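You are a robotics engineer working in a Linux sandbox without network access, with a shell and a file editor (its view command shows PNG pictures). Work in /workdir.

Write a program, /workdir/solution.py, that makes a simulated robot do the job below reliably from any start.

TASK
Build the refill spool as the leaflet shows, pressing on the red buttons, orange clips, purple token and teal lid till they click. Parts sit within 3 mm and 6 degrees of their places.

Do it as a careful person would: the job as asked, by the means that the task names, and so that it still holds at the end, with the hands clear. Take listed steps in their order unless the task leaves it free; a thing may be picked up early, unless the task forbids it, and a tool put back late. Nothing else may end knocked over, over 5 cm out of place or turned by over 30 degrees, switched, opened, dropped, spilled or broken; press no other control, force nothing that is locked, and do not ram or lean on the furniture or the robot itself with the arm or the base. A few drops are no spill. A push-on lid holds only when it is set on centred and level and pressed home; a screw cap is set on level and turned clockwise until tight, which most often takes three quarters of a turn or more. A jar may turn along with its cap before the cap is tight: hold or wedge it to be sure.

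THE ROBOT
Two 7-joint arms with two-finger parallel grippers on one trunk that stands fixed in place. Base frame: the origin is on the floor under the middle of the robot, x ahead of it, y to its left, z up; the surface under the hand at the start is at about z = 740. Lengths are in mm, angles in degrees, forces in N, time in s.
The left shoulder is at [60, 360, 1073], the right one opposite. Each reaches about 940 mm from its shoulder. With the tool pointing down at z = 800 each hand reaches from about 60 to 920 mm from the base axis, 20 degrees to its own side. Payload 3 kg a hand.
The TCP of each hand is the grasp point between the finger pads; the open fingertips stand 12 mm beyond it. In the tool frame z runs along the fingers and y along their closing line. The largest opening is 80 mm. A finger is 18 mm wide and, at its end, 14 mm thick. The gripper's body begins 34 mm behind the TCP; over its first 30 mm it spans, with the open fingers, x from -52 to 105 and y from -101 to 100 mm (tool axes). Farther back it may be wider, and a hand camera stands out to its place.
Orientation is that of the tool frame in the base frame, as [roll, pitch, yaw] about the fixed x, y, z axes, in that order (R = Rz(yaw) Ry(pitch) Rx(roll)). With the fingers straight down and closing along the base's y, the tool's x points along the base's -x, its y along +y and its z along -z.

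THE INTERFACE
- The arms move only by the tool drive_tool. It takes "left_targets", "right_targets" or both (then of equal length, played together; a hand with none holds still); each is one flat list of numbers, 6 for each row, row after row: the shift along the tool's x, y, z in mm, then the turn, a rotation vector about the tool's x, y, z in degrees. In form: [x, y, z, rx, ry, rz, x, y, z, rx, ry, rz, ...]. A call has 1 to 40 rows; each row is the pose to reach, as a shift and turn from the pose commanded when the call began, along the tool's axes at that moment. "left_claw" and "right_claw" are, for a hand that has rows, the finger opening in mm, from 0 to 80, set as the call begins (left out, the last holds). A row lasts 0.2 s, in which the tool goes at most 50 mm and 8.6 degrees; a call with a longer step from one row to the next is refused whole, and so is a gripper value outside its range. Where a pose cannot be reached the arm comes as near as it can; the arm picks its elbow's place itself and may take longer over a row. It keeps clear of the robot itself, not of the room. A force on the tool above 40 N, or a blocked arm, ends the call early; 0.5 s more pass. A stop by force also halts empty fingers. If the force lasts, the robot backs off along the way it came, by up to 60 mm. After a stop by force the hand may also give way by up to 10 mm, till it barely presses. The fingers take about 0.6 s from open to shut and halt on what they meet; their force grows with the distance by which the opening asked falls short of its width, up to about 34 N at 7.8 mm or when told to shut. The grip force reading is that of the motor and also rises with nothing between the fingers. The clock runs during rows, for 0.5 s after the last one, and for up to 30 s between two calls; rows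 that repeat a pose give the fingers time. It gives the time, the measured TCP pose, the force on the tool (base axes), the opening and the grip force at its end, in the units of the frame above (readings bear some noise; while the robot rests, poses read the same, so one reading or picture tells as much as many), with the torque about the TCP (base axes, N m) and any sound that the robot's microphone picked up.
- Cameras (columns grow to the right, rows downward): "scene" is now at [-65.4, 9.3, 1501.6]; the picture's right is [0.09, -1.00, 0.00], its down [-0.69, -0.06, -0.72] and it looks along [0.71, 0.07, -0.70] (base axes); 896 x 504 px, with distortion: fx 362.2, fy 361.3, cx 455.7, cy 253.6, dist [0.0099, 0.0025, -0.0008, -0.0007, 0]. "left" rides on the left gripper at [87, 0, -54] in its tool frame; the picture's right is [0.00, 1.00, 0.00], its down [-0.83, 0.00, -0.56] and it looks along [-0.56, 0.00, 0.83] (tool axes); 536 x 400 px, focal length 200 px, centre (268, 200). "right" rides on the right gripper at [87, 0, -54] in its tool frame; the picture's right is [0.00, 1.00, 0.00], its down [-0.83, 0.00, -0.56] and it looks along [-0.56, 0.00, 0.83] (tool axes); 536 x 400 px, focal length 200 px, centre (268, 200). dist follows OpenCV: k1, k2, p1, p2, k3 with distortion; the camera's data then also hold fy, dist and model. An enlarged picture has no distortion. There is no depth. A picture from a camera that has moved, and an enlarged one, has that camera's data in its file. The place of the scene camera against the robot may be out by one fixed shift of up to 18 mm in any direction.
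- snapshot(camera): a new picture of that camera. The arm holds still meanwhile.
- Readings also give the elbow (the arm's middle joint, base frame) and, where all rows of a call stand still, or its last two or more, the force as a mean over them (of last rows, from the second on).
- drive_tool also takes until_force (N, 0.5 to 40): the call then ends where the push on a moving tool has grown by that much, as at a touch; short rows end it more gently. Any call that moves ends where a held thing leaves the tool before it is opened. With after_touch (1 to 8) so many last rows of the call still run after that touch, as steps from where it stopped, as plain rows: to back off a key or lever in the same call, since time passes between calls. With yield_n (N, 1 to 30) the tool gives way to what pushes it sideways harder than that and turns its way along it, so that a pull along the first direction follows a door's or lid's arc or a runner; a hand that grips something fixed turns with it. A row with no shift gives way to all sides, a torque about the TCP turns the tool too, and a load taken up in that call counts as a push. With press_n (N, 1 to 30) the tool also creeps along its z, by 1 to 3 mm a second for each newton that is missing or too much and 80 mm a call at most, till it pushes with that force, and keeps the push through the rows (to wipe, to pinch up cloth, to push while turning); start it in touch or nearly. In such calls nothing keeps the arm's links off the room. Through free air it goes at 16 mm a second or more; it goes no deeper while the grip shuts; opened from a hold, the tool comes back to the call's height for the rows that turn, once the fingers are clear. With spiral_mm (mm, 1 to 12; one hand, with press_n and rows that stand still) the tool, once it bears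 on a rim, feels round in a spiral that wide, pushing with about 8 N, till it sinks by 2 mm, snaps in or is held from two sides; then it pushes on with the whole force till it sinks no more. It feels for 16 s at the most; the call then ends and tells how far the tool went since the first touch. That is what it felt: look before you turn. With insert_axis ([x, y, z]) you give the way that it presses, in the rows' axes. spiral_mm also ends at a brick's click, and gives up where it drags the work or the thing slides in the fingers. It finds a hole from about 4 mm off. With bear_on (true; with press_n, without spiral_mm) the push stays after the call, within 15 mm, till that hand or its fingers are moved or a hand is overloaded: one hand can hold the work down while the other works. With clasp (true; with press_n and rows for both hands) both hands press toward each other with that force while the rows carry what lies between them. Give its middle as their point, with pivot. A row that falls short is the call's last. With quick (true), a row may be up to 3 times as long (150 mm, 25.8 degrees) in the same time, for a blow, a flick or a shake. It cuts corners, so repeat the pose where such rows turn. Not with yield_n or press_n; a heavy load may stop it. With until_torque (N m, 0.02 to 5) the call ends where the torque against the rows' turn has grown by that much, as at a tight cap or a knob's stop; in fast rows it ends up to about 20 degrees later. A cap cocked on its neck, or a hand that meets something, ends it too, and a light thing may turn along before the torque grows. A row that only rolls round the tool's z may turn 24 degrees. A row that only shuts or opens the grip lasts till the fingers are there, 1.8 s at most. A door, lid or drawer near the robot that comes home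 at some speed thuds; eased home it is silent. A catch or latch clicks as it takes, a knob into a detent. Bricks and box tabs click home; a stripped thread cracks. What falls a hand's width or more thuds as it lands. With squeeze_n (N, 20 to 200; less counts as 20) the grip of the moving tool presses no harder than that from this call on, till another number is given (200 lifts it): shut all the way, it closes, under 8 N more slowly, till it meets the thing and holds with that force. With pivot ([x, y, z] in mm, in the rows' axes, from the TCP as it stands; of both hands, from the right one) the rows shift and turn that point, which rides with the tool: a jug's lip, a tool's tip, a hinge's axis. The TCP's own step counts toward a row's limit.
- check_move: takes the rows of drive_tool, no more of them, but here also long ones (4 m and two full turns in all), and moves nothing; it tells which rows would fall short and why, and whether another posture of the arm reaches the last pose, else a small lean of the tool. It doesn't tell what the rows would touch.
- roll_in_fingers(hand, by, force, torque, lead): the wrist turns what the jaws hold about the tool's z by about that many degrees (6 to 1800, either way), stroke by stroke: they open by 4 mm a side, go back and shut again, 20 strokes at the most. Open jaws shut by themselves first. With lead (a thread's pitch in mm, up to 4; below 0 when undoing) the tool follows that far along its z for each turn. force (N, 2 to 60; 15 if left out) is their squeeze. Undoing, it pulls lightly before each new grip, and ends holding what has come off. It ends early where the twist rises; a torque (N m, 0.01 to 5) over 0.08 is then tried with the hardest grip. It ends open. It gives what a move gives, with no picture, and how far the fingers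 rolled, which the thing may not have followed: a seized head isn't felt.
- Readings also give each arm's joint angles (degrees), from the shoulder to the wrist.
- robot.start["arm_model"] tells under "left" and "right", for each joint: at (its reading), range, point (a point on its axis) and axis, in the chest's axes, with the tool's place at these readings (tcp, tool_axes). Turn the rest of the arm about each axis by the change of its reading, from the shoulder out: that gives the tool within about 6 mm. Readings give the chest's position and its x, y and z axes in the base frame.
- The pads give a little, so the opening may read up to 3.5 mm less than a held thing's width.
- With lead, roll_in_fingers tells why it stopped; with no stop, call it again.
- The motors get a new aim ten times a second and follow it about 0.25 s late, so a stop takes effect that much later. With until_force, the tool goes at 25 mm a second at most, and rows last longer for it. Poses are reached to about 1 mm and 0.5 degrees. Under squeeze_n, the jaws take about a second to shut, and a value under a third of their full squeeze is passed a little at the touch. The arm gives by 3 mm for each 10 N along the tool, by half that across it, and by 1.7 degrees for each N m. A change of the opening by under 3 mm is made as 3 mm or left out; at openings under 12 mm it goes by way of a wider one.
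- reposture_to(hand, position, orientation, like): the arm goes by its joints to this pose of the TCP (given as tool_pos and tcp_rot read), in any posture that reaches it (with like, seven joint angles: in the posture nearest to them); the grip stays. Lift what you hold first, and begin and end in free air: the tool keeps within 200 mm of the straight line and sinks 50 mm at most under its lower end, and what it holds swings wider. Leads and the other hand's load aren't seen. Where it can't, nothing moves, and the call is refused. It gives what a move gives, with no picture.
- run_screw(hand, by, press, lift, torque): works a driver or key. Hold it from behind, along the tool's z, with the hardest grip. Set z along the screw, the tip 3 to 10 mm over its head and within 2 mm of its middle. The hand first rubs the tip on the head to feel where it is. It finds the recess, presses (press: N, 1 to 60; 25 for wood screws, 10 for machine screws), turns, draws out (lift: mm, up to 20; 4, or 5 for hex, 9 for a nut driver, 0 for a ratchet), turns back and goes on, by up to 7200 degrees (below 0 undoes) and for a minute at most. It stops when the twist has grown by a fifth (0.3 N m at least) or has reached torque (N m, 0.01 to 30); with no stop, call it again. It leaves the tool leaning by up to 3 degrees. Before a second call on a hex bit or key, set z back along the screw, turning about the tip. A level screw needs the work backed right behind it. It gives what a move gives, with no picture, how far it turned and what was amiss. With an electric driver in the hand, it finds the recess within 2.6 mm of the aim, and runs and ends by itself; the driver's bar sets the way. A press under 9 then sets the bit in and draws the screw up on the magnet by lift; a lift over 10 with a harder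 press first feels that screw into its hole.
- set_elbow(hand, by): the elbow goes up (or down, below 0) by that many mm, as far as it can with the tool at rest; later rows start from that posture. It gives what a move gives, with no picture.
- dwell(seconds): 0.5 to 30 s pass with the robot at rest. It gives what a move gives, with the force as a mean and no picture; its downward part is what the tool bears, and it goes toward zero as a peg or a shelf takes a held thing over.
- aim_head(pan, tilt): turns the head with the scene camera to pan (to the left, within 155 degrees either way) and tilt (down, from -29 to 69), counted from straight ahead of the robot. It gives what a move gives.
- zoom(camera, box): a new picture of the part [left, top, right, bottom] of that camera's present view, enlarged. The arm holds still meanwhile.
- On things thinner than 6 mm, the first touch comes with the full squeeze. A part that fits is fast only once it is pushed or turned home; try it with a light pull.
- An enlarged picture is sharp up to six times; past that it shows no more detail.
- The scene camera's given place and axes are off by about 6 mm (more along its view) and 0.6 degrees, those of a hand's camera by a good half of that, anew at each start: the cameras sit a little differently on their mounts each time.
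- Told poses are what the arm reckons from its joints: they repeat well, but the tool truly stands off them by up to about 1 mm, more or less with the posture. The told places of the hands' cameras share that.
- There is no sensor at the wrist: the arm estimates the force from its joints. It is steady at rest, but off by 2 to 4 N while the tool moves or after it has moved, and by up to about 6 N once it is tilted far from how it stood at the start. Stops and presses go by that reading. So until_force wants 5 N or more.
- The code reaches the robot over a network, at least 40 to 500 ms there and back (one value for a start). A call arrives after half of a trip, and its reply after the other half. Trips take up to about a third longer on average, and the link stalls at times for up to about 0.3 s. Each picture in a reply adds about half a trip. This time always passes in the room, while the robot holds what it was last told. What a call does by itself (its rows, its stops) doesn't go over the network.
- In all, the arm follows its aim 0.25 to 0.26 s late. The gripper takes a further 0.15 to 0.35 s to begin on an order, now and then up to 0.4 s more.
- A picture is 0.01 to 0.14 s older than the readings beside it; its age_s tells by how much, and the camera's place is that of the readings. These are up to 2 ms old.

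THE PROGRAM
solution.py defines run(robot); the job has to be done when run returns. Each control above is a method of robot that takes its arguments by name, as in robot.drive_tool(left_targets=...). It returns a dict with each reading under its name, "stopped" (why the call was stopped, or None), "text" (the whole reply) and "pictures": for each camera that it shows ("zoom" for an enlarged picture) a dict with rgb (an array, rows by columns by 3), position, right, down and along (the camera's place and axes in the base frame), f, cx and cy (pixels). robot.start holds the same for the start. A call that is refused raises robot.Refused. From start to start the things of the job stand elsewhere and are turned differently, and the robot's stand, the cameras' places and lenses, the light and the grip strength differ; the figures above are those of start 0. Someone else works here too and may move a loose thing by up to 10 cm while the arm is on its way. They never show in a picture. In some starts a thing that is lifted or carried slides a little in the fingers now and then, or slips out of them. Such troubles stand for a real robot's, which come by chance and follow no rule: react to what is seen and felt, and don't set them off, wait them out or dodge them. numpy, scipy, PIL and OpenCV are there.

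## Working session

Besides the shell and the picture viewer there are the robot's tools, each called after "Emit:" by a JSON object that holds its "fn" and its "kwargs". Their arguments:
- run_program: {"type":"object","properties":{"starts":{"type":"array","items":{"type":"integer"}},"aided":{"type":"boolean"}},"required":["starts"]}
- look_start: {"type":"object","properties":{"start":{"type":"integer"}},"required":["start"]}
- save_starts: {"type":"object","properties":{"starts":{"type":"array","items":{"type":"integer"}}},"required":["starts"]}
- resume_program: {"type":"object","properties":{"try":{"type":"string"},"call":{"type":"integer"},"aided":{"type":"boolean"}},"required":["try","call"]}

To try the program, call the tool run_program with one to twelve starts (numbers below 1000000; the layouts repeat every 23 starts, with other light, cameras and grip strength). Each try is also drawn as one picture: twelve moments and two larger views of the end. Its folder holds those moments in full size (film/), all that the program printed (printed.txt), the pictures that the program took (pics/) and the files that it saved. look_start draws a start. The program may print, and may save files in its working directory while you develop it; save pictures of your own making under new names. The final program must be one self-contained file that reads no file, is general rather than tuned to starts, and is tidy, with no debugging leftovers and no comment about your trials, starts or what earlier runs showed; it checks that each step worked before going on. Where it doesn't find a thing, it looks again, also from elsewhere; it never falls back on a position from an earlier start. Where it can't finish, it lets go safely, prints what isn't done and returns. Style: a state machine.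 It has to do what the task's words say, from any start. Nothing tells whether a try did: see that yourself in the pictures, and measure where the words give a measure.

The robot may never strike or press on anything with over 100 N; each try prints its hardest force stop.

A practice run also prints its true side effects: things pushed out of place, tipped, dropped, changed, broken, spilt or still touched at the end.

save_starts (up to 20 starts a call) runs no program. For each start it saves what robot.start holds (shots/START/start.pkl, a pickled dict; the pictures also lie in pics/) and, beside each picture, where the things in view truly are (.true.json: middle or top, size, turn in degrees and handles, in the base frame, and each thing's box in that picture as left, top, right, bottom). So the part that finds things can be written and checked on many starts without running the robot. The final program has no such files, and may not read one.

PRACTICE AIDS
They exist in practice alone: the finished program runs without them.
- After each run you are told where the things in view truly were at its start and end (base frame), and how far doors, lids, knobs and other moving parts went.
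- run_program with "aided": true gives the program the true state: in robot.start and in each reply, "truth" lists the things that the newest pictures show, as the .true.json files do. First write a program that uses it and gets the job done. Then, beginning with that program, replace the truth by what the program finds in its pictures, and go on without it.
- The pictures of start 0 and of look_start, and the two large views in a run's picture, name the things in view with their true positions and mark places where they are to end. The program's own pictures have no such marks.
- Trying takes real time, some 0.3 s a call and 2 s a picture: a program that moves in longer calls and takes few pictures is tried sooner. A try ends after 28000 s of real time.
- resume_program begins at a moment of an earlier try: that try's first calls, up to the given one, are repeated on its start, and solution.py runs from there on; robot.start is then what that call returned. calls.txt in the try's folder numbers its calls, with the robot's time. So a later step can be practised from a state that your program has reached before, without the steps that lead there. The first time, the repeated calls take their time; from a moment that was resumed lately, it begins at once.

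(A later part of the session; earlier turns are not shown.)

```bash
cd /workdir && cat src/30_vision.py
```

```text
# ---------------------------------------------------------------- seeing

HUES = {"table": (213, 14), "red": (0, 11), "orange": (27, 14), "teal": (176, 18),
        "purple": (279, 26)}
# How far a fit may take each number of a pose from its guess.
UPRIGHT = vec(10, 10, 0, 20, 0, 0)
FLOATING = vec(30, 30, 30, 20, 0, 0)


def camera_axes(picture):
    axes = np.column_stack([picture["right"], picture["down"], picture["along"]])
    return Rotation.from_matrix(axes).as_matrix()


class View:
    """A picture and its camera. Pixels that are known to show something else can be hidden."""

    def __init__(self, rgb, picture, origin, frame, mount):
        self.rgb = cv2.GaussianBlur(rgb.astype(np.float32), (0, 0), 0.9)
        self.focal, self.centre = picture["f"], vec(picture["cx"], picture["cy"]) - 0.5
        self.origin, self.frame, self.told_axes = origin, frame, camera_axes(picture)
        self.clear = np.ones(rgb.shape[:2], np.uint8)
        self.masks = {}
        self.remount(mount)

    def remount(self, mount):
        """Put the camera at a shift in the frame that carries it, and turn it off its told axes."""
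        self.position = self.origin + self.frame @ mount[:3]
        self.axes = self.told_axes @ turn(mount[3:6])

    def project(self, points):
        seen = (points - self.position) @ self.axes
        return self.focal * seen[..., :2] / np.maximum(seen[..., 2:], 5) + self.centre

    def on_level(self, pixels, z):
        rays = np.c_[(pixels - self.centre) / self.focal, np.ones(len(pixels))] @ self.axes.T
        return self.position + rays * ((z - self.position[2]) / np.minimum(rays[:, 2:], -1e-3))

    def pixels_per_mm(self, point):
        return self.focal / norm(point - self.position)

    def hide(self, solids, margin=1):
        for solid in solids:
            hull = cv2.convexHull(np.round(self.project(solid)).astype(np.int32))
            cv2.fillConvexPoly(self.clear, hull, 0)
            cv2.polylines(self.clear, [hull], True, 0, 2 * margin + 1)

    def mask(self, *colours):
        if not self.masks:
            hue, saturation, value = cv2.split(cv2.cvtColor(self.rgb / 255, cv2.COLOR_RGB2HSV))
            chroma = saturation * value
            vivid = (saturation > 0.28) & (chroma > 0.07)
            plain = {name: vivid & (abs(wrap(hue - middle)) < half)
                     for name, (middle, half) in HUES.items()}
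            light = np.median(value[plain["table"]]) if plain["table"].any() else 0.5
            plain["dark"] = (value < 0.5 * light) & (chroma < 0.16 * light)
            plain["white"] = ~vivid & (value > 0.6 * light)
            plain["table"] &= ~plain["dark"]
            self.masks = {(name,): mask.astype(np.uint8) for name, mask in plain.items()}
        if colours not in self.masks:
            self.masks[colours] = np.max([self.masks[name,] for name in colours], axis=0)
        return self.masks[colours]


def mosaic(tiles, correction):
    """One view out of several enlarged pictures of the scene camera."""
    focal = max(tile["f"] for tile in tiles)
    corners = np.array([(corner - vec(tile["cx"], tile["cy"])) * focal / tile["f"]
                        for tile in tiles for corner in ((0, 0), tile["rgb"].shape[1::-1])])
    centre = -corners.min(0) - 0.5
    size = tuple(int(side) for side in np.ptp(corners, axis=0))
    rgb = np.zeros((size[1], size[0], 3), np.uint8)
    covered = np.zeros(rgb.shape[:2], np.uint8)
    for tile in tiles:
        scale = focal / tile["f"]
        shift = centre - scale * vec(tile["cx"] - 0.5, tile["cy"] - 0.5)
        warp = np.c_[scale * np.eye(2), shift]
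        cv2.warpAffine(tile["rgb"], warp, size, rgb, borderMode=cv2.BORDER_TRANSPARENT)
        covered |= cv2.warpAffine(np.ones(tile["rgb"].shape[:2], np.uint8), warp, size)
    view = View(rgb, tiles[0], np.array(tiles[0]["position"], float), np.eye(3), correction)
    view.focal, view.centre = focal, centre
    view.clear &= covered
    return view


def zoom_box(picture, points):
    """The box of a camera's whole picture that holds these points, with the picture's shape."""
    seen = (points - picture["position"]) @ camera_axes(picture)
    pixels = picture["f"] * seen[:, :2] / np.maximum(seen[:, 2:], 5) + (picture["cx"], picture["cy"])
    size = vec(*picture["rgb"].shape[1::-1])
    low, high = np.clip(pixels.min(0), 0, size), np.clip(pixels.max(0), 0, size)
    half = size / 2 * max(((high - low) / size).max(), 1 / 6)
    middle = np.clip((low + high) / 2, half, size - half)
    return [int(round(side)) for side in np.r_[middle - half, middle + half]]


def lookup(image, pixels):
    """The image's values at an array of rows by columns by (u, v); 0 outside the picture."""
    how = cv2.INTER_NEAREST if image.dtype == np.uint8 else cv2.INTER_LINEAR
    return cv2.remap(image, pixels.astype(np.float32), None, how)


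def silhouette(view, kind, at, count):
    """Points of the part's own frame along its outline in the view, and the outward normals."""
    rims = []
    for solid in kind.solids:
        pixels = view.project(place(solid, at))
        order = cv2.convexHull(pixels.astype(np.float32), returnPoints=False)[:, 0]
        order = np.append(order, order[0])
        sides = np.diff(pixels[order], axis=0)
        normals = sides[:, ::-1] * (1, -1) / np.maximum(norm(sides), 1e-6)[:, None]
        rims.append((solid[order], pixels[order], normals, np.r_[0, np.cumsum(norm(sides))]))
    spacing = max(rim[3][-1] for rim in rims) / count
    points, outward = [], []
    for corners, _, normals, run in rims:
        stations = np.arange(spacing / 2, run[-1], spacing)
        own = np.column_stack([np.interp(stations, run, axis) for axis in corners.T])
        normal = normals[np.searchsorted(run, stations) - 1]
        beyond = view.project(place(own, at)) + 0.5 * normal
        free = np.ones(len(own), bool)
        for _, pixels, walls, _ in rims:
            free &= (beyond @ walls.T - (pixels[:-1] * walls).sum(1)).max(1) > 0
        points.append(own[free])
        outward.append(normal[free])
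    return np.vstack(points), np.vstack(outward)


def screened(points, eye, columns):
    """Which of the points lie behind upright cylinders, seen from the eye."""
    ray = (eye - points)[:, None]
    toward = columns[:, :2] - points[:, None, :2]
    above = columns[:, 3] - points[:, 2:]
    nearest = (toward * ray[..., :2]).sum(2) / np.maximum(norm(ray[..., :2]) ** 2, 1e-6)
    nearest = np.clip(nearest, 0, above / ray[..., 2])
    return ((norm(toward - nearest[..., None] * ray[..., :2]) < columns[:, 2]) & (above > 1)).any(1)


def edges(view, kind, at):
    """The part's edges in the view: points of its own frame, normals in the picture, tints."""
    shown = ~screened(place(kind.marks[:, :3], at), view.position, Part(kind, at).columns())
    points, outward, tints = np.split(kind.marks[shown], 3, axis=1)
    along = view.project(place(points + 0.01 * np.cross(UP, outward), at))
    along -= view.project(place(points, at))
    normals = along[:, ::-1] * (-1, 1) / np.maximum(norm(along), 1e-9)[:, None]
    if kind.outline:
        rim, rim_normals = silhouette(view, kind, at, 90)
        points, normals = np.vstack([points, rim]), np.vstack([normals, rim_normals])
        tints = np.vstack([tints, np.tile(TINTS[kind.outline], (len(rim), 1))])
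    return points, normals, tints


def edge_scores(view, kind, at, shifts, step):
    """How well the part's edges show in the view, for each of the shifts from this pose."""
    points, normals, tints = edges(view, kind, at)
    pixels = view.project(place(points, at) + shifts[:, None])
    aside = normals * max(1.2, 0.8 * step * view.pixels_per_mm(at[:3]))
    inner, outer = pixels - aside, pixels + aside
    rise = ((lookup(view.rgb, inner) - lookup(view.rgb, outer)) * tints).sum(2)
    return share(np.clip(rise, 0, 1), lookup(view.clear, inner) & lookup(view.clear, outer))


def patch_scores(view, kind, at, shifts, step):
    """How well the part's outline bounds its colours against the table, for each shift."""
    points, normals = silhouette(view, kind, at, 40)
    pixels = view.project(place(points, at) + shifts[:, None])
    aside = normals * max(1.5, 0.8 * step * view.pixels_per_mm(at[:3]))
    inner, outer = pixels - aside, pixels + aside
    fits = lookup(view.mask(*kind.colours), inner) & lookup(view.mask("table"), outer)
    return share(fits, lookup(view.clear, inner) & lookup(view.clear, outer))


def share(good, clear):
    """The good share of the samples in each row, where a hidden one counts a quarter."""
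    return (good * clear).sum(-1) / (0.25 + 0.75 * clear).sum(-1)


def search(view, kind, around, reach, step, turns=(0,), scores=edge_scores):
    """The best score and pose on a grid of shifts and turns."""
    line = np.arange(-(reach // step), reach // step + 1) * step
    shifts = block(line, line, [0])
    best = 0, around
    for yaw in turns:
        at = around + pose(0, 0, 0, yaw)
        score = scores(view, kind, at, shifts, step)
        if score.max() > best[0]:
            best = score.max(), at + pose(*shifts[score.argmax()])
    return best


class Match:
    """Where the edges of a part show in a view, looked for within reach pixels of a pose."""

    def __init__(self, view, kind, at, reach):
        points, normals, tints = edges(view, kind, at)
        pixels = view.project(place(points, at))
        offsets = np.arange(-np.ceil(reach) - 2, np.ceil(reach) + 3)
        path = pixels[:, None] + normals[:, None] * offsets[:, None]
        level = (lookup(view.rgb, path) * tints[:, None]).sum(2)
        fall = level[:, :-2] - level[:, 2:]
        peaks = (fall[:, 1:-1] >= fall[:, :-2]) & (fall[:, 1:-1] > fall[:, 2:])
        nearness = np.exp(-0.5 * (offsets[2:-2] / reach) ** 2)
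        index = (peaks * fall[:, 1:-1] * nearness).argmax(1)
        row = np.arange(len(points))
        before, peak, after = (fall[row, index + k] for k in range(3))
        offset = offsets[index + 2] + (after - before) / np.maximum(
            2 * (2 * peak - before - after), 1e-6)
        self.view = view
        self.clear = lookup(view.clear, path).all(1)
        self.good = self.clear & peaks[row, index] & (peak > 0.2)
        self.points, self.normals = points[self.good], normals[self.good]
        self.pixels = (pixels + normals * offset[:, None])[self.good]

    def misses(self, at):
        return ((self.view.project(place(self.points, at)) - self.pixels) * self.normals).sum(1)

    def quality(self, at):
        near = self.good.copy()
        near[near] = abs(self.misses(at)) < max(1, 0.4 * self.view.pixels_per_mm(at[:3]))
        return share(near, self.clear)


def refine(view, kind, at, slack, spread, prior=None):
    """The pose that fits the edges best, starting up to slack mm off, and the fit's quality."""
    prior = at if prior is None else prior
    spread = np.array(spread, float) * (1, 1, 1, kind.symmetry > 0, 1, 1)
    scale = view.pixels_per_mm(at[:3])
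    for reach in (slack, slack / 2, slack / 4, 0.4, 0.4):
        reach = max(reach * scale, 2)
        match = Match(view, kind, at, reach)
        at = adjust(match.misses, at, prior, spread, reach / 4)
    return match.quality(at), at


def orient(view, kind, at, spread):
    """The best fit close to a place, whichever way the part is turned."""
    if not kind.symmetry:
        starts = [at]
    elif kind.oblong:
        starts = [search(view, kind, at + pose(0, 0, 0, yaw), 8, 2, range(-18, 19, 6))[1]
                  for yaw in range(0, kind.symmetry, 180)]
    else:
        period = min(kind.symmetry, 90)
        at = refine(view, kind, at, 5, spread * (1, 1, 1, 0, 1, 1))[1]
        at = search(view, kind, at, 0, 1.5, np.arange(-period / 2, period / 2, 2))[1]
        starts = [at + pose(0, 0, 0, yaw) for yaw in range(0, kind.symmetry, period)]
    return max((refine(view, kind, start, 2.5, spread) for start in starts), key=lambda fit: fit[0])


def locate(view, kind, around, reach, spread=UPRIGHT):
    """The quality and pose of the best fit within reach of a guess."""
    turns = (0, -12, 12) if kind.oblong else (0,)
    at = search(view, kind, around, reach, np.clip(reach / 10, 1.5, 4), turns)[1]
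    return orient(view, kind, at, spread)


def detect(view, kind, count, table, spread=UPRIGHT):
    """Up to count parts of a kind that stand on the table, the likeliest first."""
    cell, step = 60, 3
    turns = range(0, kind.symmetry, 15) if kind.oblong else (0,)
    beside_table = cv2.dilate(view.mask("table"), np.ones((13, 13)))
    rows, columns = np.nonzero(view.mask(kind.colours[0]) & view.clear & beside_table)
    spots = view.on_level(np.c_[columns, rows], table + kind.height / 2)[:, :2]
    spots = spots[((spots > WORK_AREA[0]) & (spots < WORK_AREA[1])).all(1)]
    cells, sizes = np.unique(np.round(spots / cell) * cell, axis=0, return_counts=True)
    cells = [pose(*spot, table) for spot, size in zip(cells, sizes)
             if size > 15 * view.pixels_per_mm(vec(*spot, table))]

    def best_in(spot):
        return search(view, kind, spot, 0.7 * cell, step, turns, patch_scores)

    best, found = [best_in(spot) for spot in cells], []
    while best and len(found) < count:
        score, at = max(best, key=lambda fit: fit[0])
        if score < 0.45:
            break
        found.append(Part(kind, orient(view, kind, at, spread)[1]))
        view.hide(Part(kind, at).solids() + found[-1].solids())
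        best = [best_in(spot) if norm((fit[1] - at)[:2]) < 2 * kind.radius + cell else fit
                for spot, fit in zip(cells, best)]
    return found


def sighting(view, part, reach):
    """The part's edges in the view of a camera that is not calibrated yet, and its seeming pose."""
    quality, at = locate(view, part.kind, part.at, reach, FLOATING)
    if quality < 0.5:
        raise Setback(f"the {part.kind.name} is not where it was seen")
    return Match(view, part.kind, at, 2), at


def calibrate(sightings, mount, spread, pose_spread):
    """The camera's mount that best explains pairs of a match and its part, and how well it does.

    The parts' poses are adjusted along with it, within pose_spread.
    """
    parts = list(dict.fromkeys(part for _, part in sightings))
    prior = np.concatenate([mount] + [part.at for part in parts])
    spread = np.concatenate([spread] + [pose_spread] * len(parts))

    def misses(values):
        for part, at in zip(parts, values[6:].reshape(-1, 6)):
            part.at = at.copy()
        for match, _ in sightings:
            match.view.remount(values)
        return np.concatenate([match.misses(part.at) for match, part in sightings])

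    values = prior
    for scale in (30, 8, 2, 0.5):
        values = adjust(misses, values, prior, spread, scale)
    misses(values)
    return values[:6], min(match.quality(part.at) for match, part in sightings)
```

```bash
cd /workdir && cat src/40_arm.py src/50_bench.py
```

```text
# ---------------------------------------------------------------- the arms

FINGER_TIP = 12.0        # how far the fingertips stand beyond the TCP
FULL_STRETCH = 708.0     # shoulder to wrist, a little short of a straight elbow
YAW_RANGE = 145.0        # either way from the middle of the last joint's range
HAND_CAMERA = {"position": vec(87, 0, -54), "right": (0, 1, 0), "down": (-0.83, 0, -0.56),
               "along": (-0.56, 0, 0.83), "f": 200, "cx": 268, "cy": 200,
               "rgb": np.empty((400, 536))}
HAND_BODY = np.vstack([
    block(np.linspace(-20, 20, 6), np.linspace(-101, 101, 26), [-34]),
    block((-31, 31), np.linspace(-101, 101, 26), (-45, -65, -85, -105)),
    block((-55, -42), (-17, 0, 17), (-44, -64)),
    block(np.linspace(72, 107, 5), (-15, 0, 15), [-46]),
    ring(50, -120, 24), ring(50, -160, 24)])


def stance(point, yaw, lean=0.0):
    """A pose of the tool: the TCP, the way that its camera faces from there, and its lean."""
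    return vec(*point, yaw, lean)


def raised(at, by):
    return at + by * np.eye(len(at))[2]


def finger_points(opening):
    near = opening / 2
    one = np.vstack([block((-9, 0, 9), near + vec(0, 7, 14), (FINGER_TIP, -5)),
                     block((-11, 0, 11), near + vec(20, 25), (-20, -30))])
    return one, one * (1, -1, 1)


def gaps(points, columns):
    """How far the points stay from upright cylinders, below 0 inside one."""
    aside = norm(points[:, None, :2] - columns[:, :2]) - columns[:, 2]
    return np.maximum(aside, points[:, None, 2] - columns[:, 3])


class Arm:
    def __init__(self, robot, side):
        self.robot, self.side = robot, side
        sign = 1 if side == "left" else -1
        self.shoulder = vec(60, 360 * sign, 1073)
        self.middle_yaw = 180 - 45 * sign
        self.rest = stance((380, 550 * sign, 1000), 180)
        self.mount = vec(*HAND_CAMERA["position"], 0, 0, 0)
        self.clicks = 0
        self.read(robot.start)
        self.aim = self.point.copy(), self.axes
        self.goal = self.unwound(stance(self.point, self.yaw))

    def read(self, reply):
        self.point = np.array(reply[self.side + "_tool_pos"], float)
        self.axes = Rotation.from_euler("xyz", reply[self.side + "_tcp_rot"], degrees=True).as_matrix()
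        self.yaw = bearing(self.axes[:, 1]) + 90
        self.width = reply[self.side + "_width"]
        self.force = np.array(reply[self.side + "_contact_force"], float)
        self.clicks += "click" in reply["text"].lower()

    def wrist(self, at):
        """The middle of the wrist at a stance."""
        along = tool_axes(*at[3:])[:, 2]
        flange = at[:3] - 207 * along
        outward = flange - self.shoulder
        outward -= along * (outward @ along)
        return flange - 88 * outward / norm(outward)

    def stretch(self, at):
        return norm(self.wrist(at) - self.shoulder)

    def twist(self, at):
        return wrap(at[3] - self.middle_yaw - bearing(at[:3] - self.shoulder))

    def unwound(self, at):
        yaw = self.middle_yaw + bearing(at[:3] - self.shoulder) + self.twist(at)
        return stance(at[:3], yaw, at[4])

    def reaches(self, at):
        return self.stretch(at) <= FULL_STRETCH and abs(self.twist(at)) <= YAW_RANGE

    def drawn_in(self, at, stretch=FULL_STRETCH - 5):
        """The stance, moved level toward the shoulder as far as it takes to be within stretch."""
        at = at.copy()
        while self.stretch(at) > stretch:
            at[:3] -= 4 * heading(bearing(at[:3] - self.shoulder))
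        return at

    def clearance(self, at, opening, columns):
        """The least gap between the hand, with its wrist, and the columns."""
        columns = columns[norm(columns[:, :2] - at[:2]) - columns[:, 2] < 150 + 4 * abs(at[4])]
        points = np.vstack([HAND_BODY, *finger_points(opening)]) @ tool_axes(*at[3:]).T + at[:3]
        return min(gaps(points, columns).min(initial=99),
                   gaps(self.wrist(at)[None], columns).min(initial=199) - 70)

    def drive(self, stances, opening=None, **options):
        """Run through the stances, one a row. Tells whether the call was stopped."""
        point, axes = self.aim
        rows = [np.r_[(at[:3] - point) @ axes, turn_between(axes, tool_axes(*at[3:]))]
                for at in stances]
        options[self.side + "_targets"] = [float(value) for value in np.concatenate(rows)]
        if opening is not None:
            options[self.side + "_claw"] = float(np.clip(opening, 0, 80))
        reply = self.robot.drive_tool(**options)
        self.read(reply)
        self.goal = stances[-1].copy()
        if reply["stopped"]:
            self.goal[2] = self.point[2]
        self.aim = self.goal[:3].copy(), tool_axes(*self.goal[3:])
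        return bool(reply["stopped"])

    def settle(self):
        """In free air the tool stands where it is aimed, bar the joints' friction."""
        point, axes = self.aim
        miss, twist = self.point - point, turn_between(axes, self.axes)
        self.aim = (point + miss * np.where(abs(miss) > 1.6, 1, 0.3),
                    axes @ turn(twist * np.where(abs(twist) > 1, 1, 0.1)))

    def go(self, at, opening=None, step=45):
        """Move straight through free air."""
        at = self.unwound(at)
        start = stance(self.aim[0], *self.goal[3:])
        count = int(np.ceil(max(norm((at - start)[:3]) / step, norm((at - start)[3:]) / 7.5)))
        shares = np.r_[(np.arange(count) + 0.5) / max(count, 1), 1]
        for first in range(0, len(shares), 40):
            if self.drive([start + (at - start) * share for share in shares[first:first + 40]], opening):
                self.resume()
                raise Setback(f"the {self.side} hand was stopped on its way")
        self.settle()

    def resume(self):
        """Take up the measured pose after a move that ended somewhere else."""
        lean = np.degrees(np.arcsin(self.axes[:, 2] @ heading(self.yaw)))
        self.goal = self.unwound(stance(self.point, self.yaw, lean))
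        self.aim = self.point.copy(), self.axes

    def travel(self, at, height, opening=None, step=45):
        """Go up to the height, across, and down; the hand turns well short of the table's back."""
        def lifted(low):
            return raised(low, max(0, height - low[2]))

        if self.goal[2] < height - 3:
            self.go(lifted(self.goal), step=step)
        if abs(self.unwound(at)[3] - self.goal[3]) + abs(at[4] - self.goal[4]) > 20:
            for end in (self.goal, lifted(at)):
                beyond = norm((end - stance(self.shoulder, 0))[:2]) - 790
                if beyond > 0:
                    self.go(end - stance((beyond + 20) * heading(bearing(end[:3] - self.shoulder)), 0), step=step)
        self.go(lifted(at), opening, step)
        if at[2] < height:
            self.go(at, step=step)

    def set_fingers(self, opening):
        self.drive([stance(self.aim[0], *self.goal[3:])], opening)

    def lower(self, z, force=8, step=4):
        """Feel straight down to z. Tells whether the hand met something."""
        at = self.goal.copy()
        for _ in range(4):
            before = self.point[2]
            count = int(np.clip(np.ceil((self.aim[0][2] - z) / step), 1, 40))
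            levels = np.linspace(self.aim[0][2], z, count + 1)[1:]
            if not self.drive([stance((*at[:2], level), *at[3:]) for level in levels], until_force=force):
                return False
            if before - self.point[2] < 1:
                break
        return True

    def picture(self, points):
        """An enlarged view of the points from the hand's camera, with the fingers hidden."""
        box = zoom_box(HAND_CAMERA | {"position": self.mount[:3]}, (points - self.point) @ self.axes)
        picture = self.robot.zoom(camera=self.side, box=box)["pictures"]["zoom"]
        view = View(picture["rgb"], picture, self.point, self.axes, self.mount)
        view.hide([finger @ self.axes.T + self.point for finger in finger_points(self.width)], 4)
        return view


# ---------------------------------------------------------------- the bench and the plans

LARGEST_FIRST = (COLLAR, COIL, SLEEVE, LID, CARTRIDGE, BUTTON, TOKEN, CLIP, STAVE)
FIT_LEANS = (0, 6, -6)
MOVE_LEANS = (0, 10, 20, 30, 40)


@dataclass(eq=False)
class Move:
    """One part to take somewhere: to a seat on the spool, or else to a spot on the table."""
    part: Part
    arm: Arm
    grip: Grip
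    lean: float
    goal: np.ndarray
    seat: Part = None
    cost: float = 0

    def opening(self, spare):
        return min(80, self.grip.width + spare)

    def stance_at(self, at):
        """The tool's pose when it holds the part at a pose."""
        cos, sin, _ = heading(abs(self.lean))
        tips = place(vec(self.grip.x, self.grip.y, self.grip.tips), at)
        return stance(tips + (FINGER_TIP * cos + 9 * sin) * UP, at[3] + self.grip.yaw, self.lean)


class Bench:
    """What is known of the table and the things on it."""

    def __init__(self, arms):
        self.arms = arms
        self.table = 740.0
        self.border = None                  # the table top's outline
        self.others = np.empty((0, 4))      # columns of things that are no parts, like the leaflet
        self.base = None
        self.loose = []
        self.fitted = []                    # these two in the frame of the post flange
        self.seats = [Part(kind, seat) for kind, seats in LEAFLET for seat in seats]
        self.avoid = []                     # (arm, yaw) of grasps that came to nothing

    def spool(self, at=None, fitted=None):
        """The parts of the spool, in the base frame."""
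        at = self.base.at if at is None else at
        return [Part(BASE, at)] + [Part(part.kind, compose(at, part.at))
                                   for part in (self.fitted if fitted is None else fitted)]

    def wanted(self, kind):
        return sum(seat.kind is kind for seat in self.seats)

    def of_kind(self, kind):
        return [part for part in self.loose if part.kind is kind]

    def find_flanges(self, view):
        flanges = detect(view, BASE, 2, self.table, FLOATING)
        if len(flanges) < 2:
            raise Setback("the two flanges are not both in sight")
        view.clear[:] = 1
        fits = [orient(view, COLLAR, flange.at, FLOATING) for flange in flanges]
        collar = int(fits[1][0] > fits[0][0])
        flanges[collar] = Part(COLLAR, fits[collar][1])
        for flange in flanges:
            flange.at[:2] = view.on_level(view.project(flange.at[None, :3]), self.table)[0, :2]
            flange.at[2] = self.table
        self.base, self.loose = flanges[1 - collar], [flanges[collar]]
        self.base.at[3] = wrap(self.base.at[3] + 90, 90) - 90

    def take_stock(self, view):
        """Bring the loose parts up to date; one that is out of sight is taken to have stayed."""
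        for part in self.spool():
            view.hide(part.solids(), 2)
        for kind in LARGEST_FIRST:
            unseen = []
            for part in self.of_kind(kind):
                quality, at = refine(view, kind, part.at, 4, UPRIGHT)
                if quality > 0.6 and patch_scores(view, kind, at, np.zeros((1, 3)), 3)[0] > 0.5:
                    part.at = at
                    view.hide(part.solids())
                else:
                    unseen.append(part)
                    self.loose.remove(part)
            count = self.wanted(kind) - len(self.of_kind(kind))
            found = detect(view, kind, count, self.table) if count else []
            unseen = [old for old in unseen if all(norm((old.at - new.at)[:2]) > 15 for new in found)]
            self.loose += (found + unseen)[:count]

    def map_table(self, view):
        """Find the table's outline, and whatever stands on it that take_stock did not explain."""
        _, labels, stats, _ = cv2.connectedComponentsWithStats(view.mask("table"))
        top = (labels == 1 + stats[1:, cv2.CC_STAT_AREA].argmax()).astype(np.uint8)
        outline = cv2.convexHull(cv2.findNonZero(top))
        self.border = view.on_level(outline[:, 0], self.table)[:, :2].astype(np.float32)
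        rest = cv2.fillConvexPoly(np.zeros_like(top), outline, 1) & ~top & view.clear
        count, labels = cv2.connectedComponents(cv2.morphologyEx(rest, cv2.MORPH_OPEN, np.ones((9, 9))))
        self.others = np.empty((0, 4))
        for label in range(1, count):
            spots = view.on_level(np.argwhere(labels == label)[::7, ::-1], self.table)[:, :2]
            spots = np.unique(np.round(spots / 12) * 12, axis=0)
            top = self.table + min(np.ptp(spots, axis=0).max() + 12, 400)
            spots = spots[spots[:, 0] < WORK_AREA[1, 0] + 50]
            self.others = np.vstack([self.others, np.c_[spots, np.tile((8, top), (len(spots), 1))]])

    def obstacles(self, without=None, spool=None):
        """Columns of everything on the table, with a margin on what is not known exactly."""
        spool = self.spool() if spool is None else spool
        return np.vstack([self.others]
                         + [part.columns() for part in spool if without is not self.base]
                         + [part.columns() + (0, 0, 4, 1) for part in self.loose if part is not without])

    def free_spots(self, radius, obstacles):
        """Places on the table with room of that radius around them."""
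        spots = block(*(np.arange(low, high, 15) for low, high in WORK_AREA.T), [self.table])
        spots = spots[gaps(spots, obstacles).min(1) > radius]
        return spots[[cv2.pointPolygonTest(self.border, tuple(spot[:2]), True) > radius for spot in spots]]

    def effort(self, arm, at, opening, obstacles):
        """How awkward a stance is; infinite where the hand can't be."""
        if not arm.reaches(at):
            return np.inf
        gap = arm.clearance(at, opening, obstacles)
        if gap < 1:
            return np.inf
        return (max(0, 10 - gap) / 3 + max(0, arm.stretch(at) - 670) / 15
                + (arm.twist(at) / 90) ** 2 + abs(at[4]) / 3)

    def best_move(self, part, goal, leans, seat=None, arms=None):
        """The easiest way to take a part to a goal, turned any way that comes to the same."""
        kind = part.kind
        obstacles = self.obstacles(without=part)
        turns = range(0, 360, kind.symmetry or 15) if seat else (0,)
        if seat and not kind.symmetry:
            goal = pose(*goal[:3], goal[3] + wrap(part.at[3] - goal[3], 15) * 0)
        best, known = None, {}
        for arm, lean, grip in product(arms or self.arms, leans, kind.grips):
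            move = Move(part, arm, grip, lean, goal, seat)
            start = move.stance_at(part.at)
            taking = self.effort(arm, start, move.opening(16), obstacles)
            if taking == np.inf:
                continue
            taking += sum(3 for other, yaw in self.avoid if other is arm and abs(wrap(yaw - start[3])) < 35)
            for yaw in turns:
                end = raised(move.stance_at(goal + pose(0, 0, 0, yaw)), kind.release if seat else 0)
                key = arm, grip.width, *np.round(arm.unwound(end))
                if key not in known:
                    known[key] = self.effort(arm, end, move.opening(10), obstacles)
                cost = taking + known[key] + abs(arm.unwound(end)[3] - arm.unwound(start)[3]) / 120
                if cost < (best.cost if best else np.inf):
                    best = Move(part, arm, grip, lean, goal + pose(0, 0, 0, yaw), seat, cost)
        return best

    def best_fit(self, parts, seats):
        """The easiest way to take one of the parts straight to one of the seats."""
        for leans in ((0,), FIT_LEANS):
            moves = [self.best_move(part, compose(self.base.at, seat.at), leans, seat)
                     for part in parts for seat in seats]
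            if any(moves):
                return min(filter(None, moves), key=lambda move: move.cost)

    def best_shift(self, part, site):
        """A move to a spot nearby that is off the spool's site and within both reaches needed."""
        seats = [seat for seat in self.seats if seat.kind is part.kind]
        obstacles = self.obstacles(without=part, spool=self.spool() + self.spool(site, self.fitted + self.seats))
        spots = self.free_spots(part.kind.radius + 25, obstacles)
        at_ease = [[arm.stretch(stance(spot + 30 * UP, 0)) < FULL_STRETCH - 25
                    and any(arm.stretch(stance(raised(compose(site, seat.at), 30)[:3], 0)) < FULL_STRETCH for seat in seats)
                    for arm in self.arms] for spot in spots]
        spots = spots[np.any(at_ease, axis=1) & (norm(spots - part.at[:3]) > 20)]
        spots = spots[gaps(spots, np.vstack([p.columns() for p in self.spool(site, [])])).min(1) > part.kind.radius + 40]
        for spot in sorted(spots, key=lambda spot: norm(spot - part.at[:3]))[:40]:
            move = self.best_move(part, pose(*spot, part.at[3]), MOVE_LEANS)
            if move:
                return move

    def in_the_way(self, site):
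        """The loose parts that would be under the spool there, or too near it to be taken."""
        return [part for part in self.loose
                if gaps(site[None, :3], part.columns()).min() < 88 + (6 if part.kind.height > 15 else 24)]

    def best_site(self):
        """Where to build: each seat in reach of its part's arm, with little to clear away."""
        def trouble(site):
            far = 0
            for seat in self.seats:
                sides = {part.at[1] < -120 for part in self.of_kind(seat.kind)}
                arm = self.arms[sides == {True}]
                far += arm.stretch(stance(raised(compose(site, seat.at), 20)[:3], 0)) > FULL_STRETCH - 3
            moved = norm((site - self.base.at)[:4])
            return (2 * far + sum(0.5 + part.kind.radius / 10 for part in self.in_the_way(site))
                    + moved / 150 + (moved > 0))

        spots = self.free_spots(100, np.vstack([self.others, [(0, 0, 0, 0)]]))
        spots = spots[norm(spots - self.base.at[:3]) < 160]
        yaws = self.base.at[3] + vec(0, -15, 15, 30)
        return min([self.base.at] + [pose(*spot, yaw) for spot in spots for yaw in yaws], key=trouble)
```

```bash
cd /workdir && cat src/60_job.py dev/wrap.py dev/build.py dev/lib.py
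```

```text
# ---------------------------------------------------------------- the job

class State(Enum):
    MEASURE = auto()
    SURVEY = auto()
    PLAN = auto()
    PICK = auto()
    SET_DOWN = auto()
    FIT = auto()
    PRESS = auto()
    CHECK = auto()
    RECOVER = auto()
    GIVE_UP = auto()
    DONE = auto()


class Job:
    def __init__(self, robot):
        self.robot = robot
        self.arms = [Arm(robot, "left"), Arm(robot, "right")]
        self.bench = Bench(self.arms)
        self.scene_mount = np.zeros(6)
        self.site = None
        self.move = None
        self.held = None
        self.setbacks = 0

    def run(self):
        state = State.MEASURE
        while state is not State.DONE:
            try:
                state = getattr(self, state.name.lower())()
            except Setback as setback:
                print("Setback:", setback)
                state = State.RECOVER

    # -- looking

    def park(self):
        for arm in self.arms:
            if norm((arm.goal - arm.rest)[:3]) > 5:
                arm.travel(arm.rest, self.bench.table + 170)

    def scene(self):
        """The whole table as the scene camera sees it, with the arms out of the way."""
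        self.park()
        whole = self.robot.start["pictures"]["scene"]
        (near, right), (far, left) = WORK_AREA + [[20, 20], [-40, -20]]
        middle = (left + right) / 2
        boxes = [zoom_box(whole, block((near, far), sides, self.bench.table + vec(0, 60)))
                 for sides in ((middle - 10, left), (right, middle + 10))]
        return mosaic([self.robot.zoom(camera="scene", box=box)["pictures"]["zoom"] for box in boxes],
                      self.scene_mount)

    def close_up(self, arm, part, reach):
        return arm.picture(place(turned((part.kind.radius + reach, 0), (part.kind.radius + reach, 0)), part.at)
                           if part.kind.radius > 80 else
                           place(turned((part.kind.radius + reach, 0), (part.kind.radius + reach, part.kind.height)), part.at))

    def look_from(self, arm, part, yaw, height):
        """Bring the hand's camera to look down on a large part, from the side toward yaw."""
        at = stance(part.at[:3] + height * UP + (0.68 * (height + 54) - 87) * heading(yaw), yaw)
        arm.travel(arm.drawn_in(at), self.bench.table + 130)

    def measure_spool(self, arm, reach=10):
        """Fix the spool's pose from where the hand is."""
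        bench = self.bench
        kind = assembly(bench.fitted)
        level = 49 if any(part.kind is COLLAR for part in bench.fitted) else 0
        view = arm.picture(ring(88 + reach, level) + bench.base.at[:3])
        if self.held is not None:
            view.hide(Part(self.move.part.kind, self.in_hand()).solids(), 6)
        quality, at = locate(view, kind, bench.base.at, reach)
        if quality < 0.4:
            raise Setback("the spool is not where it was seen")
        bench.base.at = at
        return view

    def in_hand(self):
        """The pose of the part that is held."""
        arm = self.move.arm
        shift, axes = self.held
        axes = arm.axes @ axes
        yaw = bearing(axes[:, 0])
        return np.r_[arm.point + arm.axes @ shift, yaw, turn_between(np.eye(3), axes @ spin(-yaw))[:2]]

    def note_hold(self, at):
        arm = self.move.arm
        self.held = (at[:3] - arm.point) @ arm.axes, arm.axes.T @ turn([at[4], at[5], 0]) @ spin(at[3])

    def stance_to_put(self, at):
        """The tool's pose that has the held part at a pose."""
        shift, axes = self.held
        tool = spin(at[3]) @ axes.T
        yaw = bearing(tool[:, 1]) + 90
        lean = np.degrees(np.arcsin(tool[:, 2] @ heading(yaw)))
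        return stance(at[:3] - tool_axes(yaw, lean) @ shift, yaw, lean)

    def check_hold(self):
        """See that the part is still between the fingers, and how it sits there."""
        move, arm = self.move, self.move.arm
        if abs(arm.width - move.grip.width) > 4:
            self.held = None
            raise Setback(f"the {move.part.kind.name} is not between the fingers")
        expected = Part(move.part.kind, self.in_hand())
        view = self.close_up(arm, expected, 6)
        quality, at = refine(view, expected.kind, expected.at, 2, (1, 1, 0.1, 2, 0, 0))
        if quality > 0.5:
            self.note_hold(at)

    # -- the states

    def measure(self):
        """Find the flanges, feel the table's height, and calibrate the three cameras on them."""
        bench = self.bench
        view = self.scene()
        bench.find_flanges(view)
        flanges = [bench.base] + bench.of_kind(COLLAR)
        seen = [(sighting(view, flange, 10)[0], flange) for flange in flanges]
        self.scene_mount = calibrate(seen, self.scene_mount, (15, 15, 15, 0.5, 0.5, 0.5), (5, 5, 0, 5, 0, 0))[0]
        bench.take_stock(view)
        bench.map_table(view)
        self.feel_table()
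        for arm, flange in zip(self.arms, flanges):
            flange.at[2] = bench.table
            toward = bearing(arm.shoulder - flange.at[:3])
            sightings = []
            for yaw, height in ((0, 180), (70, 130), (0, 110), (-70, 130)):
                self.look_from(arm, flange, toward + yaw, height)
                reach = 20 if sightings else 45
                match, at = sighting(self.close_up(arm, flange, reach), flange, reach)
                flange.at[[0, 1, 3]] = at[[0, 1, 3]]
                sightings.append((match, flange))
            arm.mount, quality = calibrate(sightings, arm.mount, (8, 8, 8, 0.5, 0.5, 0.5), UPRIGHT)
            if quality < 0.5:
                raise Setback(f"the {arm.side} camera's pictures do not agree")
            self.park()
        self.scene_mount = calibrate(seen, np.zeros(6), (15, 15, 15, 0.5, 0.5, 0.5), np.zeros(6))[0]
        bench.loose = flanges[1:]
        return State.SURVEY

    def feel_table(self):
        bench = self.bench
        obstacles = bench.obstacles() + (0, 0, 25, 0)
        options = [(bench.effort(arm, at, 0, obstacles), arm, at) for arm in self.arms
                   for at in (stance(spot + FINGER_TIP * UP, 180) for spot in bench.free_spots(35, obstacles)[::3])]
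        _, arm, at = min(options, key=lambda option: option[0] + norm((option[2] - bench.base.at[:5])[:2]) / 100)
        arm.travel(raised(at, 30), bench.table + 170, opening=0)
        if not arm.lower(at[2] - 25, step=2):
            raise Setback("the table is not where it should be")
        bench.table = arm.point[2] - FINGER_TIP
        arm.go(raised(arm.goal, 30))
        arm.go(raised(arm.goal, 120), opening=80)
        if arm is not self.arms[0]:
            self.park()

    def survey(self):
        bench = self.bench
        view = self.scene()
        kind = assembly(bench.fitted)
        quality, at = locate(view, kind, bench.base.at, 8)
        if quality < 0.4:
            quality, at = locate(view, kind, bench.base.at, 130)
        if quality < 0.4:
            raise Setback("the spool is not in sight")
        if norm((at - bench.base.at)[:4]) > 4:
            bench.base.at = at
        bench.take_stock(view)
        bench.map_table(view)
        return State.PLAN

    def plan(self):
        bench = self.bench
        if not bench.seats:
            return State.DONE
        if not bench.fitted:
            if self.site is None:
                self.site = bench.best_site()
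            if norm((self.site - bench.base.at)[:2]) > 5:
                blockers = bench.in_the_way(self.site)
                self.move = (bench.best_shift(blockers[0], self.site) if blockers
                             else bench.best_move(bench.base, self.site, MOVE_LEANS))
                return State.PICK if self.move else State.GIVE_UP
        kind = bench.seats[0].kind
        parts = bench.of_kind(kind)
        self.move = bench.best_fit(parts, [seat for seat in bench.seats if seat.kind is kind])
        for part in parts:
            self.move = self.move or bench.best_shift(part, bench.base.at)
        return State.PICK if self.move else State.GIVE_UP

    def pick(self):
        bench, move = self.bench, self.move
        arm, part, kind = move.arm, move.part, move.part.kind
        large = kind.radius > 50
        if large and move.seat:
            self.look_from(arm, bench.base, bearing(arm.shoulder - bench.base.at[:3]), 170)
            self.measure_spool(arm)
        over = raised(move.stance_at(part.at), 150 if large else 75)
        arm.travel(over, bench.table + 130, move.opening(16))
        quality, at = locate(self.close_up(arm, part, 14), kind, part.at, 12)
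        if quality < 0.5:
            raise Setback(f"the {kind.name} is not where it was seen")
        at[3] = part.at[3] + wrap(at[3] - part.at[3], kind.symmetry or 360)
        turned_by = abs(at[3] - part.at[3])
        part.at = at
        if turned_by > 20:
            return State.PLAN
        grasp = move.stance_at(at)
        arm.go(raised(grasp, kind.height - move.grip.tips + 15))
        if arm.lower(grasp[2]):
            raise Setback(f"the fingers met something over the {kind.name}")
        arm.settle()
        arm.set_fingers(0)
        self.note_hold(at)
        shift, _ = self.held
        shift[1] = ((at[:3] - grasp[:3]) @ tool_axes(*grasp[3:]))[1]
        if abs(arm.width - move.grip.width) > 4:
            self.held = None
            raise Setback(f"the fingers did not close on the {kind.name}")
        return State.FIT if move.seat else State.SET_DOWN

    def carry(self, to):
        """Take the held part over everything on its way to a pose."""
        bench, move, arm = self.bench, self.move, self.move.arm
        kind, start = move.part.kind, self.in_hand()
        obstacles = bench.obstacles(without=move.part)
        way = np.linspace(start[:3], to[:3], 40)
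        near = (norm(way[:, None, :2] - obstacles[:, :2]) - obstacles[:, 2]).min(0)
        floor = max(obstacles[near < kind.radius + 10, 3].max(initial=bench.table) + 15, to[2])
        hand = obstacles[(near < 125) & (obstacles[:, 3] < bench.table + 120), 3].max(initial=0) - 10
        height = max(floor + arm.point[2] - start[2], hand + abs(move.lean))
        arm.travel(self.stance_to_put(to), height, step=20 if kind is COIL else 30)

    def let_go(self):
        move, arm = self.move, self.move.arm
        arm.set_fingers(move.opening(10))
        self.held = None
        arm.go(raised(arm.goal, 40), step=20)

    def set_down(self):
        move, arm = self.move, self.move.arm
        self.carry(raised(move.goal, 10))
        self.check_hold()
        arm.lower(self.stance_to_put(move.goal)[2] - 0.5, step=2)
        move.part.at = pose(*self.in_hand()[:2], self.bench.table, self.in_hand()[3])
        self.let_go()
        return State.SURVEY

    def fit(self):
        bench, move, arm = self.bench, self.move, self.move.arm
        kind = move.part.kind
        relative = pose(*move.seat.at[:3], move.goal[3] - bench.base.at[3])
        self.carry(raised(compose(bench.base.at, relative), kind.entry + (10 if kind.radius > 50 else 45)))
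        self.check_hold()
        if kind.radius < 50:
            self.measure_spool(arm)
        seated = self.stance_to_put(compose(bench.base.at, relative))
        bottom = seated[2] + kind.release
        for shift in [vec(0, 0, 0), *ring(1, 0, 4), *ring(2, 0, 6)]:
            arm.go(raised(seated, kind.entry + 4) + stance(shift, 0))
            arm.lower(bottom - (0 if kind.release else 2), force=10, step=2)
            if arm.point[2] < bottom + (min(kind.entry - 2, 5) if kind.clicks else 1.5):
                self.seated = seated
                return State.PRESS
            arm.go(raised(arm.goal, 5))
        raise Setback(f"the {kind.name} does not go into its place")

    def press(self):
        move, arm = self.move, self.move.arm
        if move.part.kind.clicks:
            clicks = arm.clicks
            for force in (15, 25, 35):
                arm.lower(self.seated[2] - 12, force=force, step=1.5)
                if arm.clicks > clicks:
                    break
        self.let_go()
        return State.CHECK

    def check(self):
        bench, move, arm = self.bench, self.move, self.move.arm
        bench.loose.remove(move.part)
        bench.seats.remove(move.seat)
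        bench.fitted.append(move.seat)
        self.look_from(arm, bench.base, arm.goal[3], 170)
        self.measure_spool(arm)
        return State.SURVEY

    def recover(self):
        return State.GIVE_UP

    def give_up(self):
        print("Not done:", ", ".join(seat.kind.name for seat in self.bench.seats))
        return State.DONE


def run(robot):
    Job(robot).run()


# ======================= development only =======================
import pickle as _pk, time as _tm, traceback as _tb, sys as _sys
np.set_printoptions(precision=2, suppress=True, linewidth=200)
_LOG = open("log.txt", "w")
def _log(*a):
    print(*a, file=_LOG, flush=True)

def _strip(r):
    r = dict(r)
    if "pictures" in r:
        r["pictures"] = {k: {a: b for a, b in v.items() if a != "rgb"} for k, v in r["pictures"].items()}
    return r

class _Recorder:
    def __init__(s, robot):
        s.robot, s.start, s.Refused, s.n, s.t = robot, robot.start, robot.Refused, 0, 0
        s.f = open("rec.pkl", "wb"); _pk.dump(("start", {}, _strip(robot.start)), s.f)
    def __getattr__(s, name):
        def call(**k):
            r = getattr(s.robot, name)(**k); s.n += 1
            _pk.dump((name, k, _strip(r)), s.f); s.f.flush()
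            s.t = r.get("t", s.t)
            if name == "zoom": _log(f"    #{s.n} zoom", k["camera"], k["box"])
            else:
                side = "left" if "left_targets" in k or k.get("hand") == "left" else "right"
                extra = [l for l in r["text"].split("\n") if not l.startswith(("t:", "left", "right", "chest", "head"))]
                _log(f"    #{s.n} t{s.t:.0f} {side[0]} n{len(k.get(side + '_targets', [])) // 6}", {a: b for a, b in k.items() if "targets" not in a} or "",
                     np.array(r[side + "_tool_pos"]), "yaw%.1f" % r[side + "_tcp_rot"][2], "F", np.array(r[side + "_contact_force"]), "w", r[side + "_width"], "el%.0f" % r[side + "_elbow"][2], " ".join(extra)[:300])
            return r
        return call

def _trace(owner, name, show):
    fn = getattr(owner, name) if isinstance(owner, type) else owner[name]
    def wrapped(*a, **k):
        t = _tm.process_time(); r = fn(*a, **k); msg = show(a, r)
        if msg: _log(f"  {name}:", msg, "(%.1fs)" % (_tm.process_time() - t))
        return r
    setattr(owner, name, wrapped) if isinstance(owner, type) else owner.__setitem__(name, wrapped)

def _fmt_move(m):
    return m and f"{m.part.kind.name} {m.part.at[:4]} {m.arm.side} grip({m.grip.yaw},{m.grip.x:.0f},{m.grip.y:.0f}) lean {m.lean} -> {m.goal[:4]} seat={m.seat is not None} cost {m.cost:.1f}"
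_trace(globals(), "locate", lambda a, r: f"{a[1].name} q{r[0]:.2f} {r[1][:4]} d {(r[1] - a[2])[:4]}")
_trace(globals(), "refine", lambda a, r: _sys._getframe(2).f_code.co_name not in ("orient", "<genexpr>") and f"{a[1].name} q{r[0]:.2f} {r[1]} d {(r[1] - a[2])}")
_trace(globals(), "calibrate", lambda a, r: f"{r[0]} q{r[1]:.2f} {[p.at[:4] for p in dict.fromkeys(p for _, p in a[0])]}")
_trace(Bench, "take_stock", lambda a, r: " ".join(f"{p.kind.name.split()[-1][:4]}({p.at[0]:.0f},{p.at[1]:.0f},{p.at[3]:.0f})" for p in a[0].loose))
_trace(Bench, "best_site", lambda a, r: f"{r[:4]}")
_trace(Bench, "map_table", lambda a, r: f"{len(a[0].others)} tops {np.unique(a[0].others[:, 3] - a[0].table)}")
_trace(Job, "plan", lambda a, r: f"{r} {_fmt_move(a[0].move)}")
_trace(Job, "feel_table", lambda a, r: f"{a[0].bench.table:.2f}")
_trace(Job, "stance_to_put", lambda a, r: f"{r} held {a[0].held[0]}")
def _state(name):
    fn = getattr(Job, name)
    def wrapped(job):
        _log(f"== {name} #{job.robot.n} t{job.robot.t:.0f} {job.move.part.kind.name if job.move else ''}")
        if name in ("survey", "pick", "fit"):
            _pk.dump((name, _freeze(job)), open(f"state_{job.robot.n}.pkl", "wb"))
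        try: return fn(job)
        except Setback as e:
            _log("  SETBACK", e); raise
    setattr(Job, name, wrapped)
def _freeze(job):
    b = job.bench; P = lambda ps: [(p.kind.name, p.at) for p in ps]
    return dict(table=b.table, border=b.border, others=b.others, base=b.base.at, loose=P(b.loose), fitted=P(b.fitted), seats=P(b.seats), scene=job.scene_mount, site=job.site,
                arms=[(a.mount, a.aim, a.goal) for a in job.arms])
def _thaw(job, d):
    K = {k.name: k for k in LARGEST_FIRST}; P = lambda ps: [Part(K[n], at) for n, at in ps]; b = job.bench
    b.table, b.border, b.others, b.base = d["table"], d["border"], d["others"], Part(BASE, d["base"])
    b.loose, b.fitted, b.seats = P(d["loose"]), P(d["fitted"]), P(d["seats"]); job.scene_mount, job.site = d["scene"], d["site"]
    for a, (m, aim, goal) in zip(job.arms, d["arms"]): a.mount, a.aim, a.goal = m, aim, goal
for _s in State:
    if _s is not State.DONE: _state(_s.name.lower())

def run(robot):
    job = Job(_Recorder(robot))
    try:
        if _RESUME:
            d, whole = _pk.loads(_RESUME)
            job.robot.start = dict(robot.start, pictures={"scene": dict(whole, rgb=np.empty((504, 896, 3)))})
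            _thaw(job, d); job.measure = lambda: State.SURVEY
        job.run()
    except Exception:
        _log(_tb.format_exc()); print(_tb.format_exc()[-900:])
    _log("END t", job.robot.t, "cpu", _tm.process_time())
"""python3 dev/build.py [clean | dev [run_dir call]]"""
exec(open('/workdir/dev/lib.py').read())
src=''.join(open(f).read() for f in SRC)
if sys.argv[1:2]!=['clean']:
    blob=None
    if len(sys.argv)>3:
        d=pickle.load(open(f'{sys.argv[2]}/state_{sys.argv[3]}.pkl','rb'))[1]
        whole=pickle.load(open('/workdir/shots/%s/start.pkl'%sys.argv[4],'rb'))['pictures']['scene'] if len(sys.argv)>4 else pickle.load(open(f'{sys.argv[2]}/rec.pkl','rb'))[2]['pictures']['scene']
        blob=pickle.dumps((d,{k:v for k,v in whole.items() if k!='rgb'}))
    src+=open('/workdir/dev/wrap.py').read()+f'\n_RESUME = {blob!r}\n'
open('/workdir/solution.py','w').write(src)
compile(src,'solution.py','exec'); print('built',len(src.split('\n')),'lines')
import glob, json, pickle, time, sys
SRC=sorted(glob.glob('/workdir/src/*.py'))
def load_src(upto='99'):
    return '\n'.join(open(f).read() for f in SRC if f.split('/')[-1][:2]<=upto)
def pic(path):
    import cv2, numpy as np
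    d=json.load(open(path[:-4]+'.json')); d={k:(np.array(v) if isinstance(v,list) else v) for k,v in d.items()}
    d['rgb']=cv2.imread(path)[...,::-1].copy(); return d
def truth(k):
    s={}
    for cam in ('scene','left','right'):
        for t in json.load(open(f'/workdir/shots/{k}/pics/000_{cam}.true.json'))['things']: s[(t['name'],tuple(t['centre']))]=t
    return list(s.values())
```

```bash
cd /workdir && tail -n 30 runs/008_start0/log.txt | cut -c1-260; ls runs/008_start0/ runs/008_start0/pics | tail -30
```

```text
    #174 zoom scene [234, 174, 467, 305]
    #175 zoom scene [433, 182, 680, 321]
  locate: spool q0.97 [711.    59.29 739.7  -66.37] d [ 0.06 -0.16  0.    0.27] (0.1s)
  refine: collar flange q0.76 [ 767.74 -143.34  739.7   280.65    0.      0.  ] d [-0.09 -0.    0.   -0.    0.    0.  ] (0.0s)
  refine: refill coil q0.70 [875.4  328.64 739.7   -2.12   0.     0.  ] d [-0.09 -0.1   0.   -0.01  0.    0.  ] (0.0s)
  refine: drier sleeve q1.00 [698.59 506.29 739.7    0.     0.     0.  ] d [ 0.   -0.09  0.    0.    0.    0.  ] (0.0s)
  refine: vented lid q0.88 [ 906.69 -299.59  739.7   -14.64    0.      0.  ] d [-0.16  0.05  0.    0.31  0.    0.  ] (0.0s)
  refine: silica gel cartridge q0.79 [757.91 349.66 739.7    0.     0.     0.  ] d [-0.07 -0.08  0.    0.    0.    0.  ] (0.0s)
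  refine: lock button q1.00 [585.41 -12.44 739.7   -0.1    0.     0.  ] d [-0.04 -0.03  0.    0.    0.    0.  ] (0.0s)
  refine: lock button q1.00 [620.71 -55.08 739.7    0.     0.     0.  ] d [-0.06 -0.01  0.    0.    0.    0.  ] (0.0s)
  refine: lock button q1.00 [582.08 109.34 739.7    0.     0.     0.  ] d [-0.02 -0.04  0.    0.    0.    0.  ] (0.0s)
  refine: lock button q1.00 [605.38 151.03 739.7    0.     0.     0.  ] d [-0.02 -0.05  0.    0.    0.    0.  ] (0.0s)
  refine: purple token q0.79 [ 745.75 -323.62  739.7     0.      0.      0.  ] d [-0.07 -0.01  0.    0.    0.    0.  ] (0.0s)
  refine: strand clip q1.00 [ 606.45 -254.63  739.7    80.8     0.      0.  ] d [-0.06  0.01  0.    0.03  0.    0.  ] (0.0s)
  refine: strand clip q1.00 [ 601.58 -214.05  739.7    98.29    0.      0.  ] d [-0.04  0.01  0.    0.01  0.    0.  ] (0.0s)
  take_stock: flan(768,-143,281) coil(875,329,-2) slee(699,506,0) lid(907,-300,-15) cart(758,350,0) butt(585,-12,-0) butt(621,-55,0) butt(582,109,0) butt(605,151,0) toke(746,-324,0) clip(606,-255,81) clip(602,-214,98) (0.2s)
  map_table: 399 tops [400.] (0.1s)
== plan #175 t289 hub stave
  plan: State.PICK refill coil [875.4  328.64 739.7   -2.12] left grip(120,-54,-31) lean 0 -> [710.94  59.45 742.7   23.36] seat=True cost 3.8 (0.0s)
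== pick #175 t289 refill coil
    #176 t293 l n14  [651.9  86.7 909.6] yaw155.3 F [-0.6 -0.8 -1.8] w 24.6 el1309 
    #177 zoom left [185, 126, 351, 250]
  locate: spool q0.97 [710.65  58.91 739.7  -66.67] d [-0.29 -0.54  0.   -0.03] (0.1s)
    #178 t295 l n8 {'left_claw': 46.5} [820.1 298.7 929.1] yaw117.5 F [-0.8 -1.7 -0.3] w 46.7 el1217 
    #179 zoom left [217, 58, 442, 226]
  locate: refill coil q0.49 [876.8  329.38 739.7   -2.3 ] d [ 1.4   0.74  0.   -0.18] (0.1s)
  SETBACK the refill coil is not where it was seen
== recover #179 t295 refill coil
== give_up #179 t295 refill coil
END t 295.3 cpu 20.357451755
158_zoom.json
158_zoom.png
161_zoom.json
161_zoom.png
169_zoom.json
169_zoom.png
170_zoom.json
170_zoom.png
179_zoom.json
179_zoom.png
182_zoom.json
182_zoom.png
183_zoom.json
183_zoom.png
186_zoom.json
186_zoom.png
193_zoom.json
193_zoom.png
194_zoom.json
194_zoom.png
204_zoom.json
204_zoom.png
206_zoom.json
206_zoom.png
207_zoom.json
207_zoom.png
209_zoom.json
209_zoom.png
211_zoom.json
211_zoom.png
```

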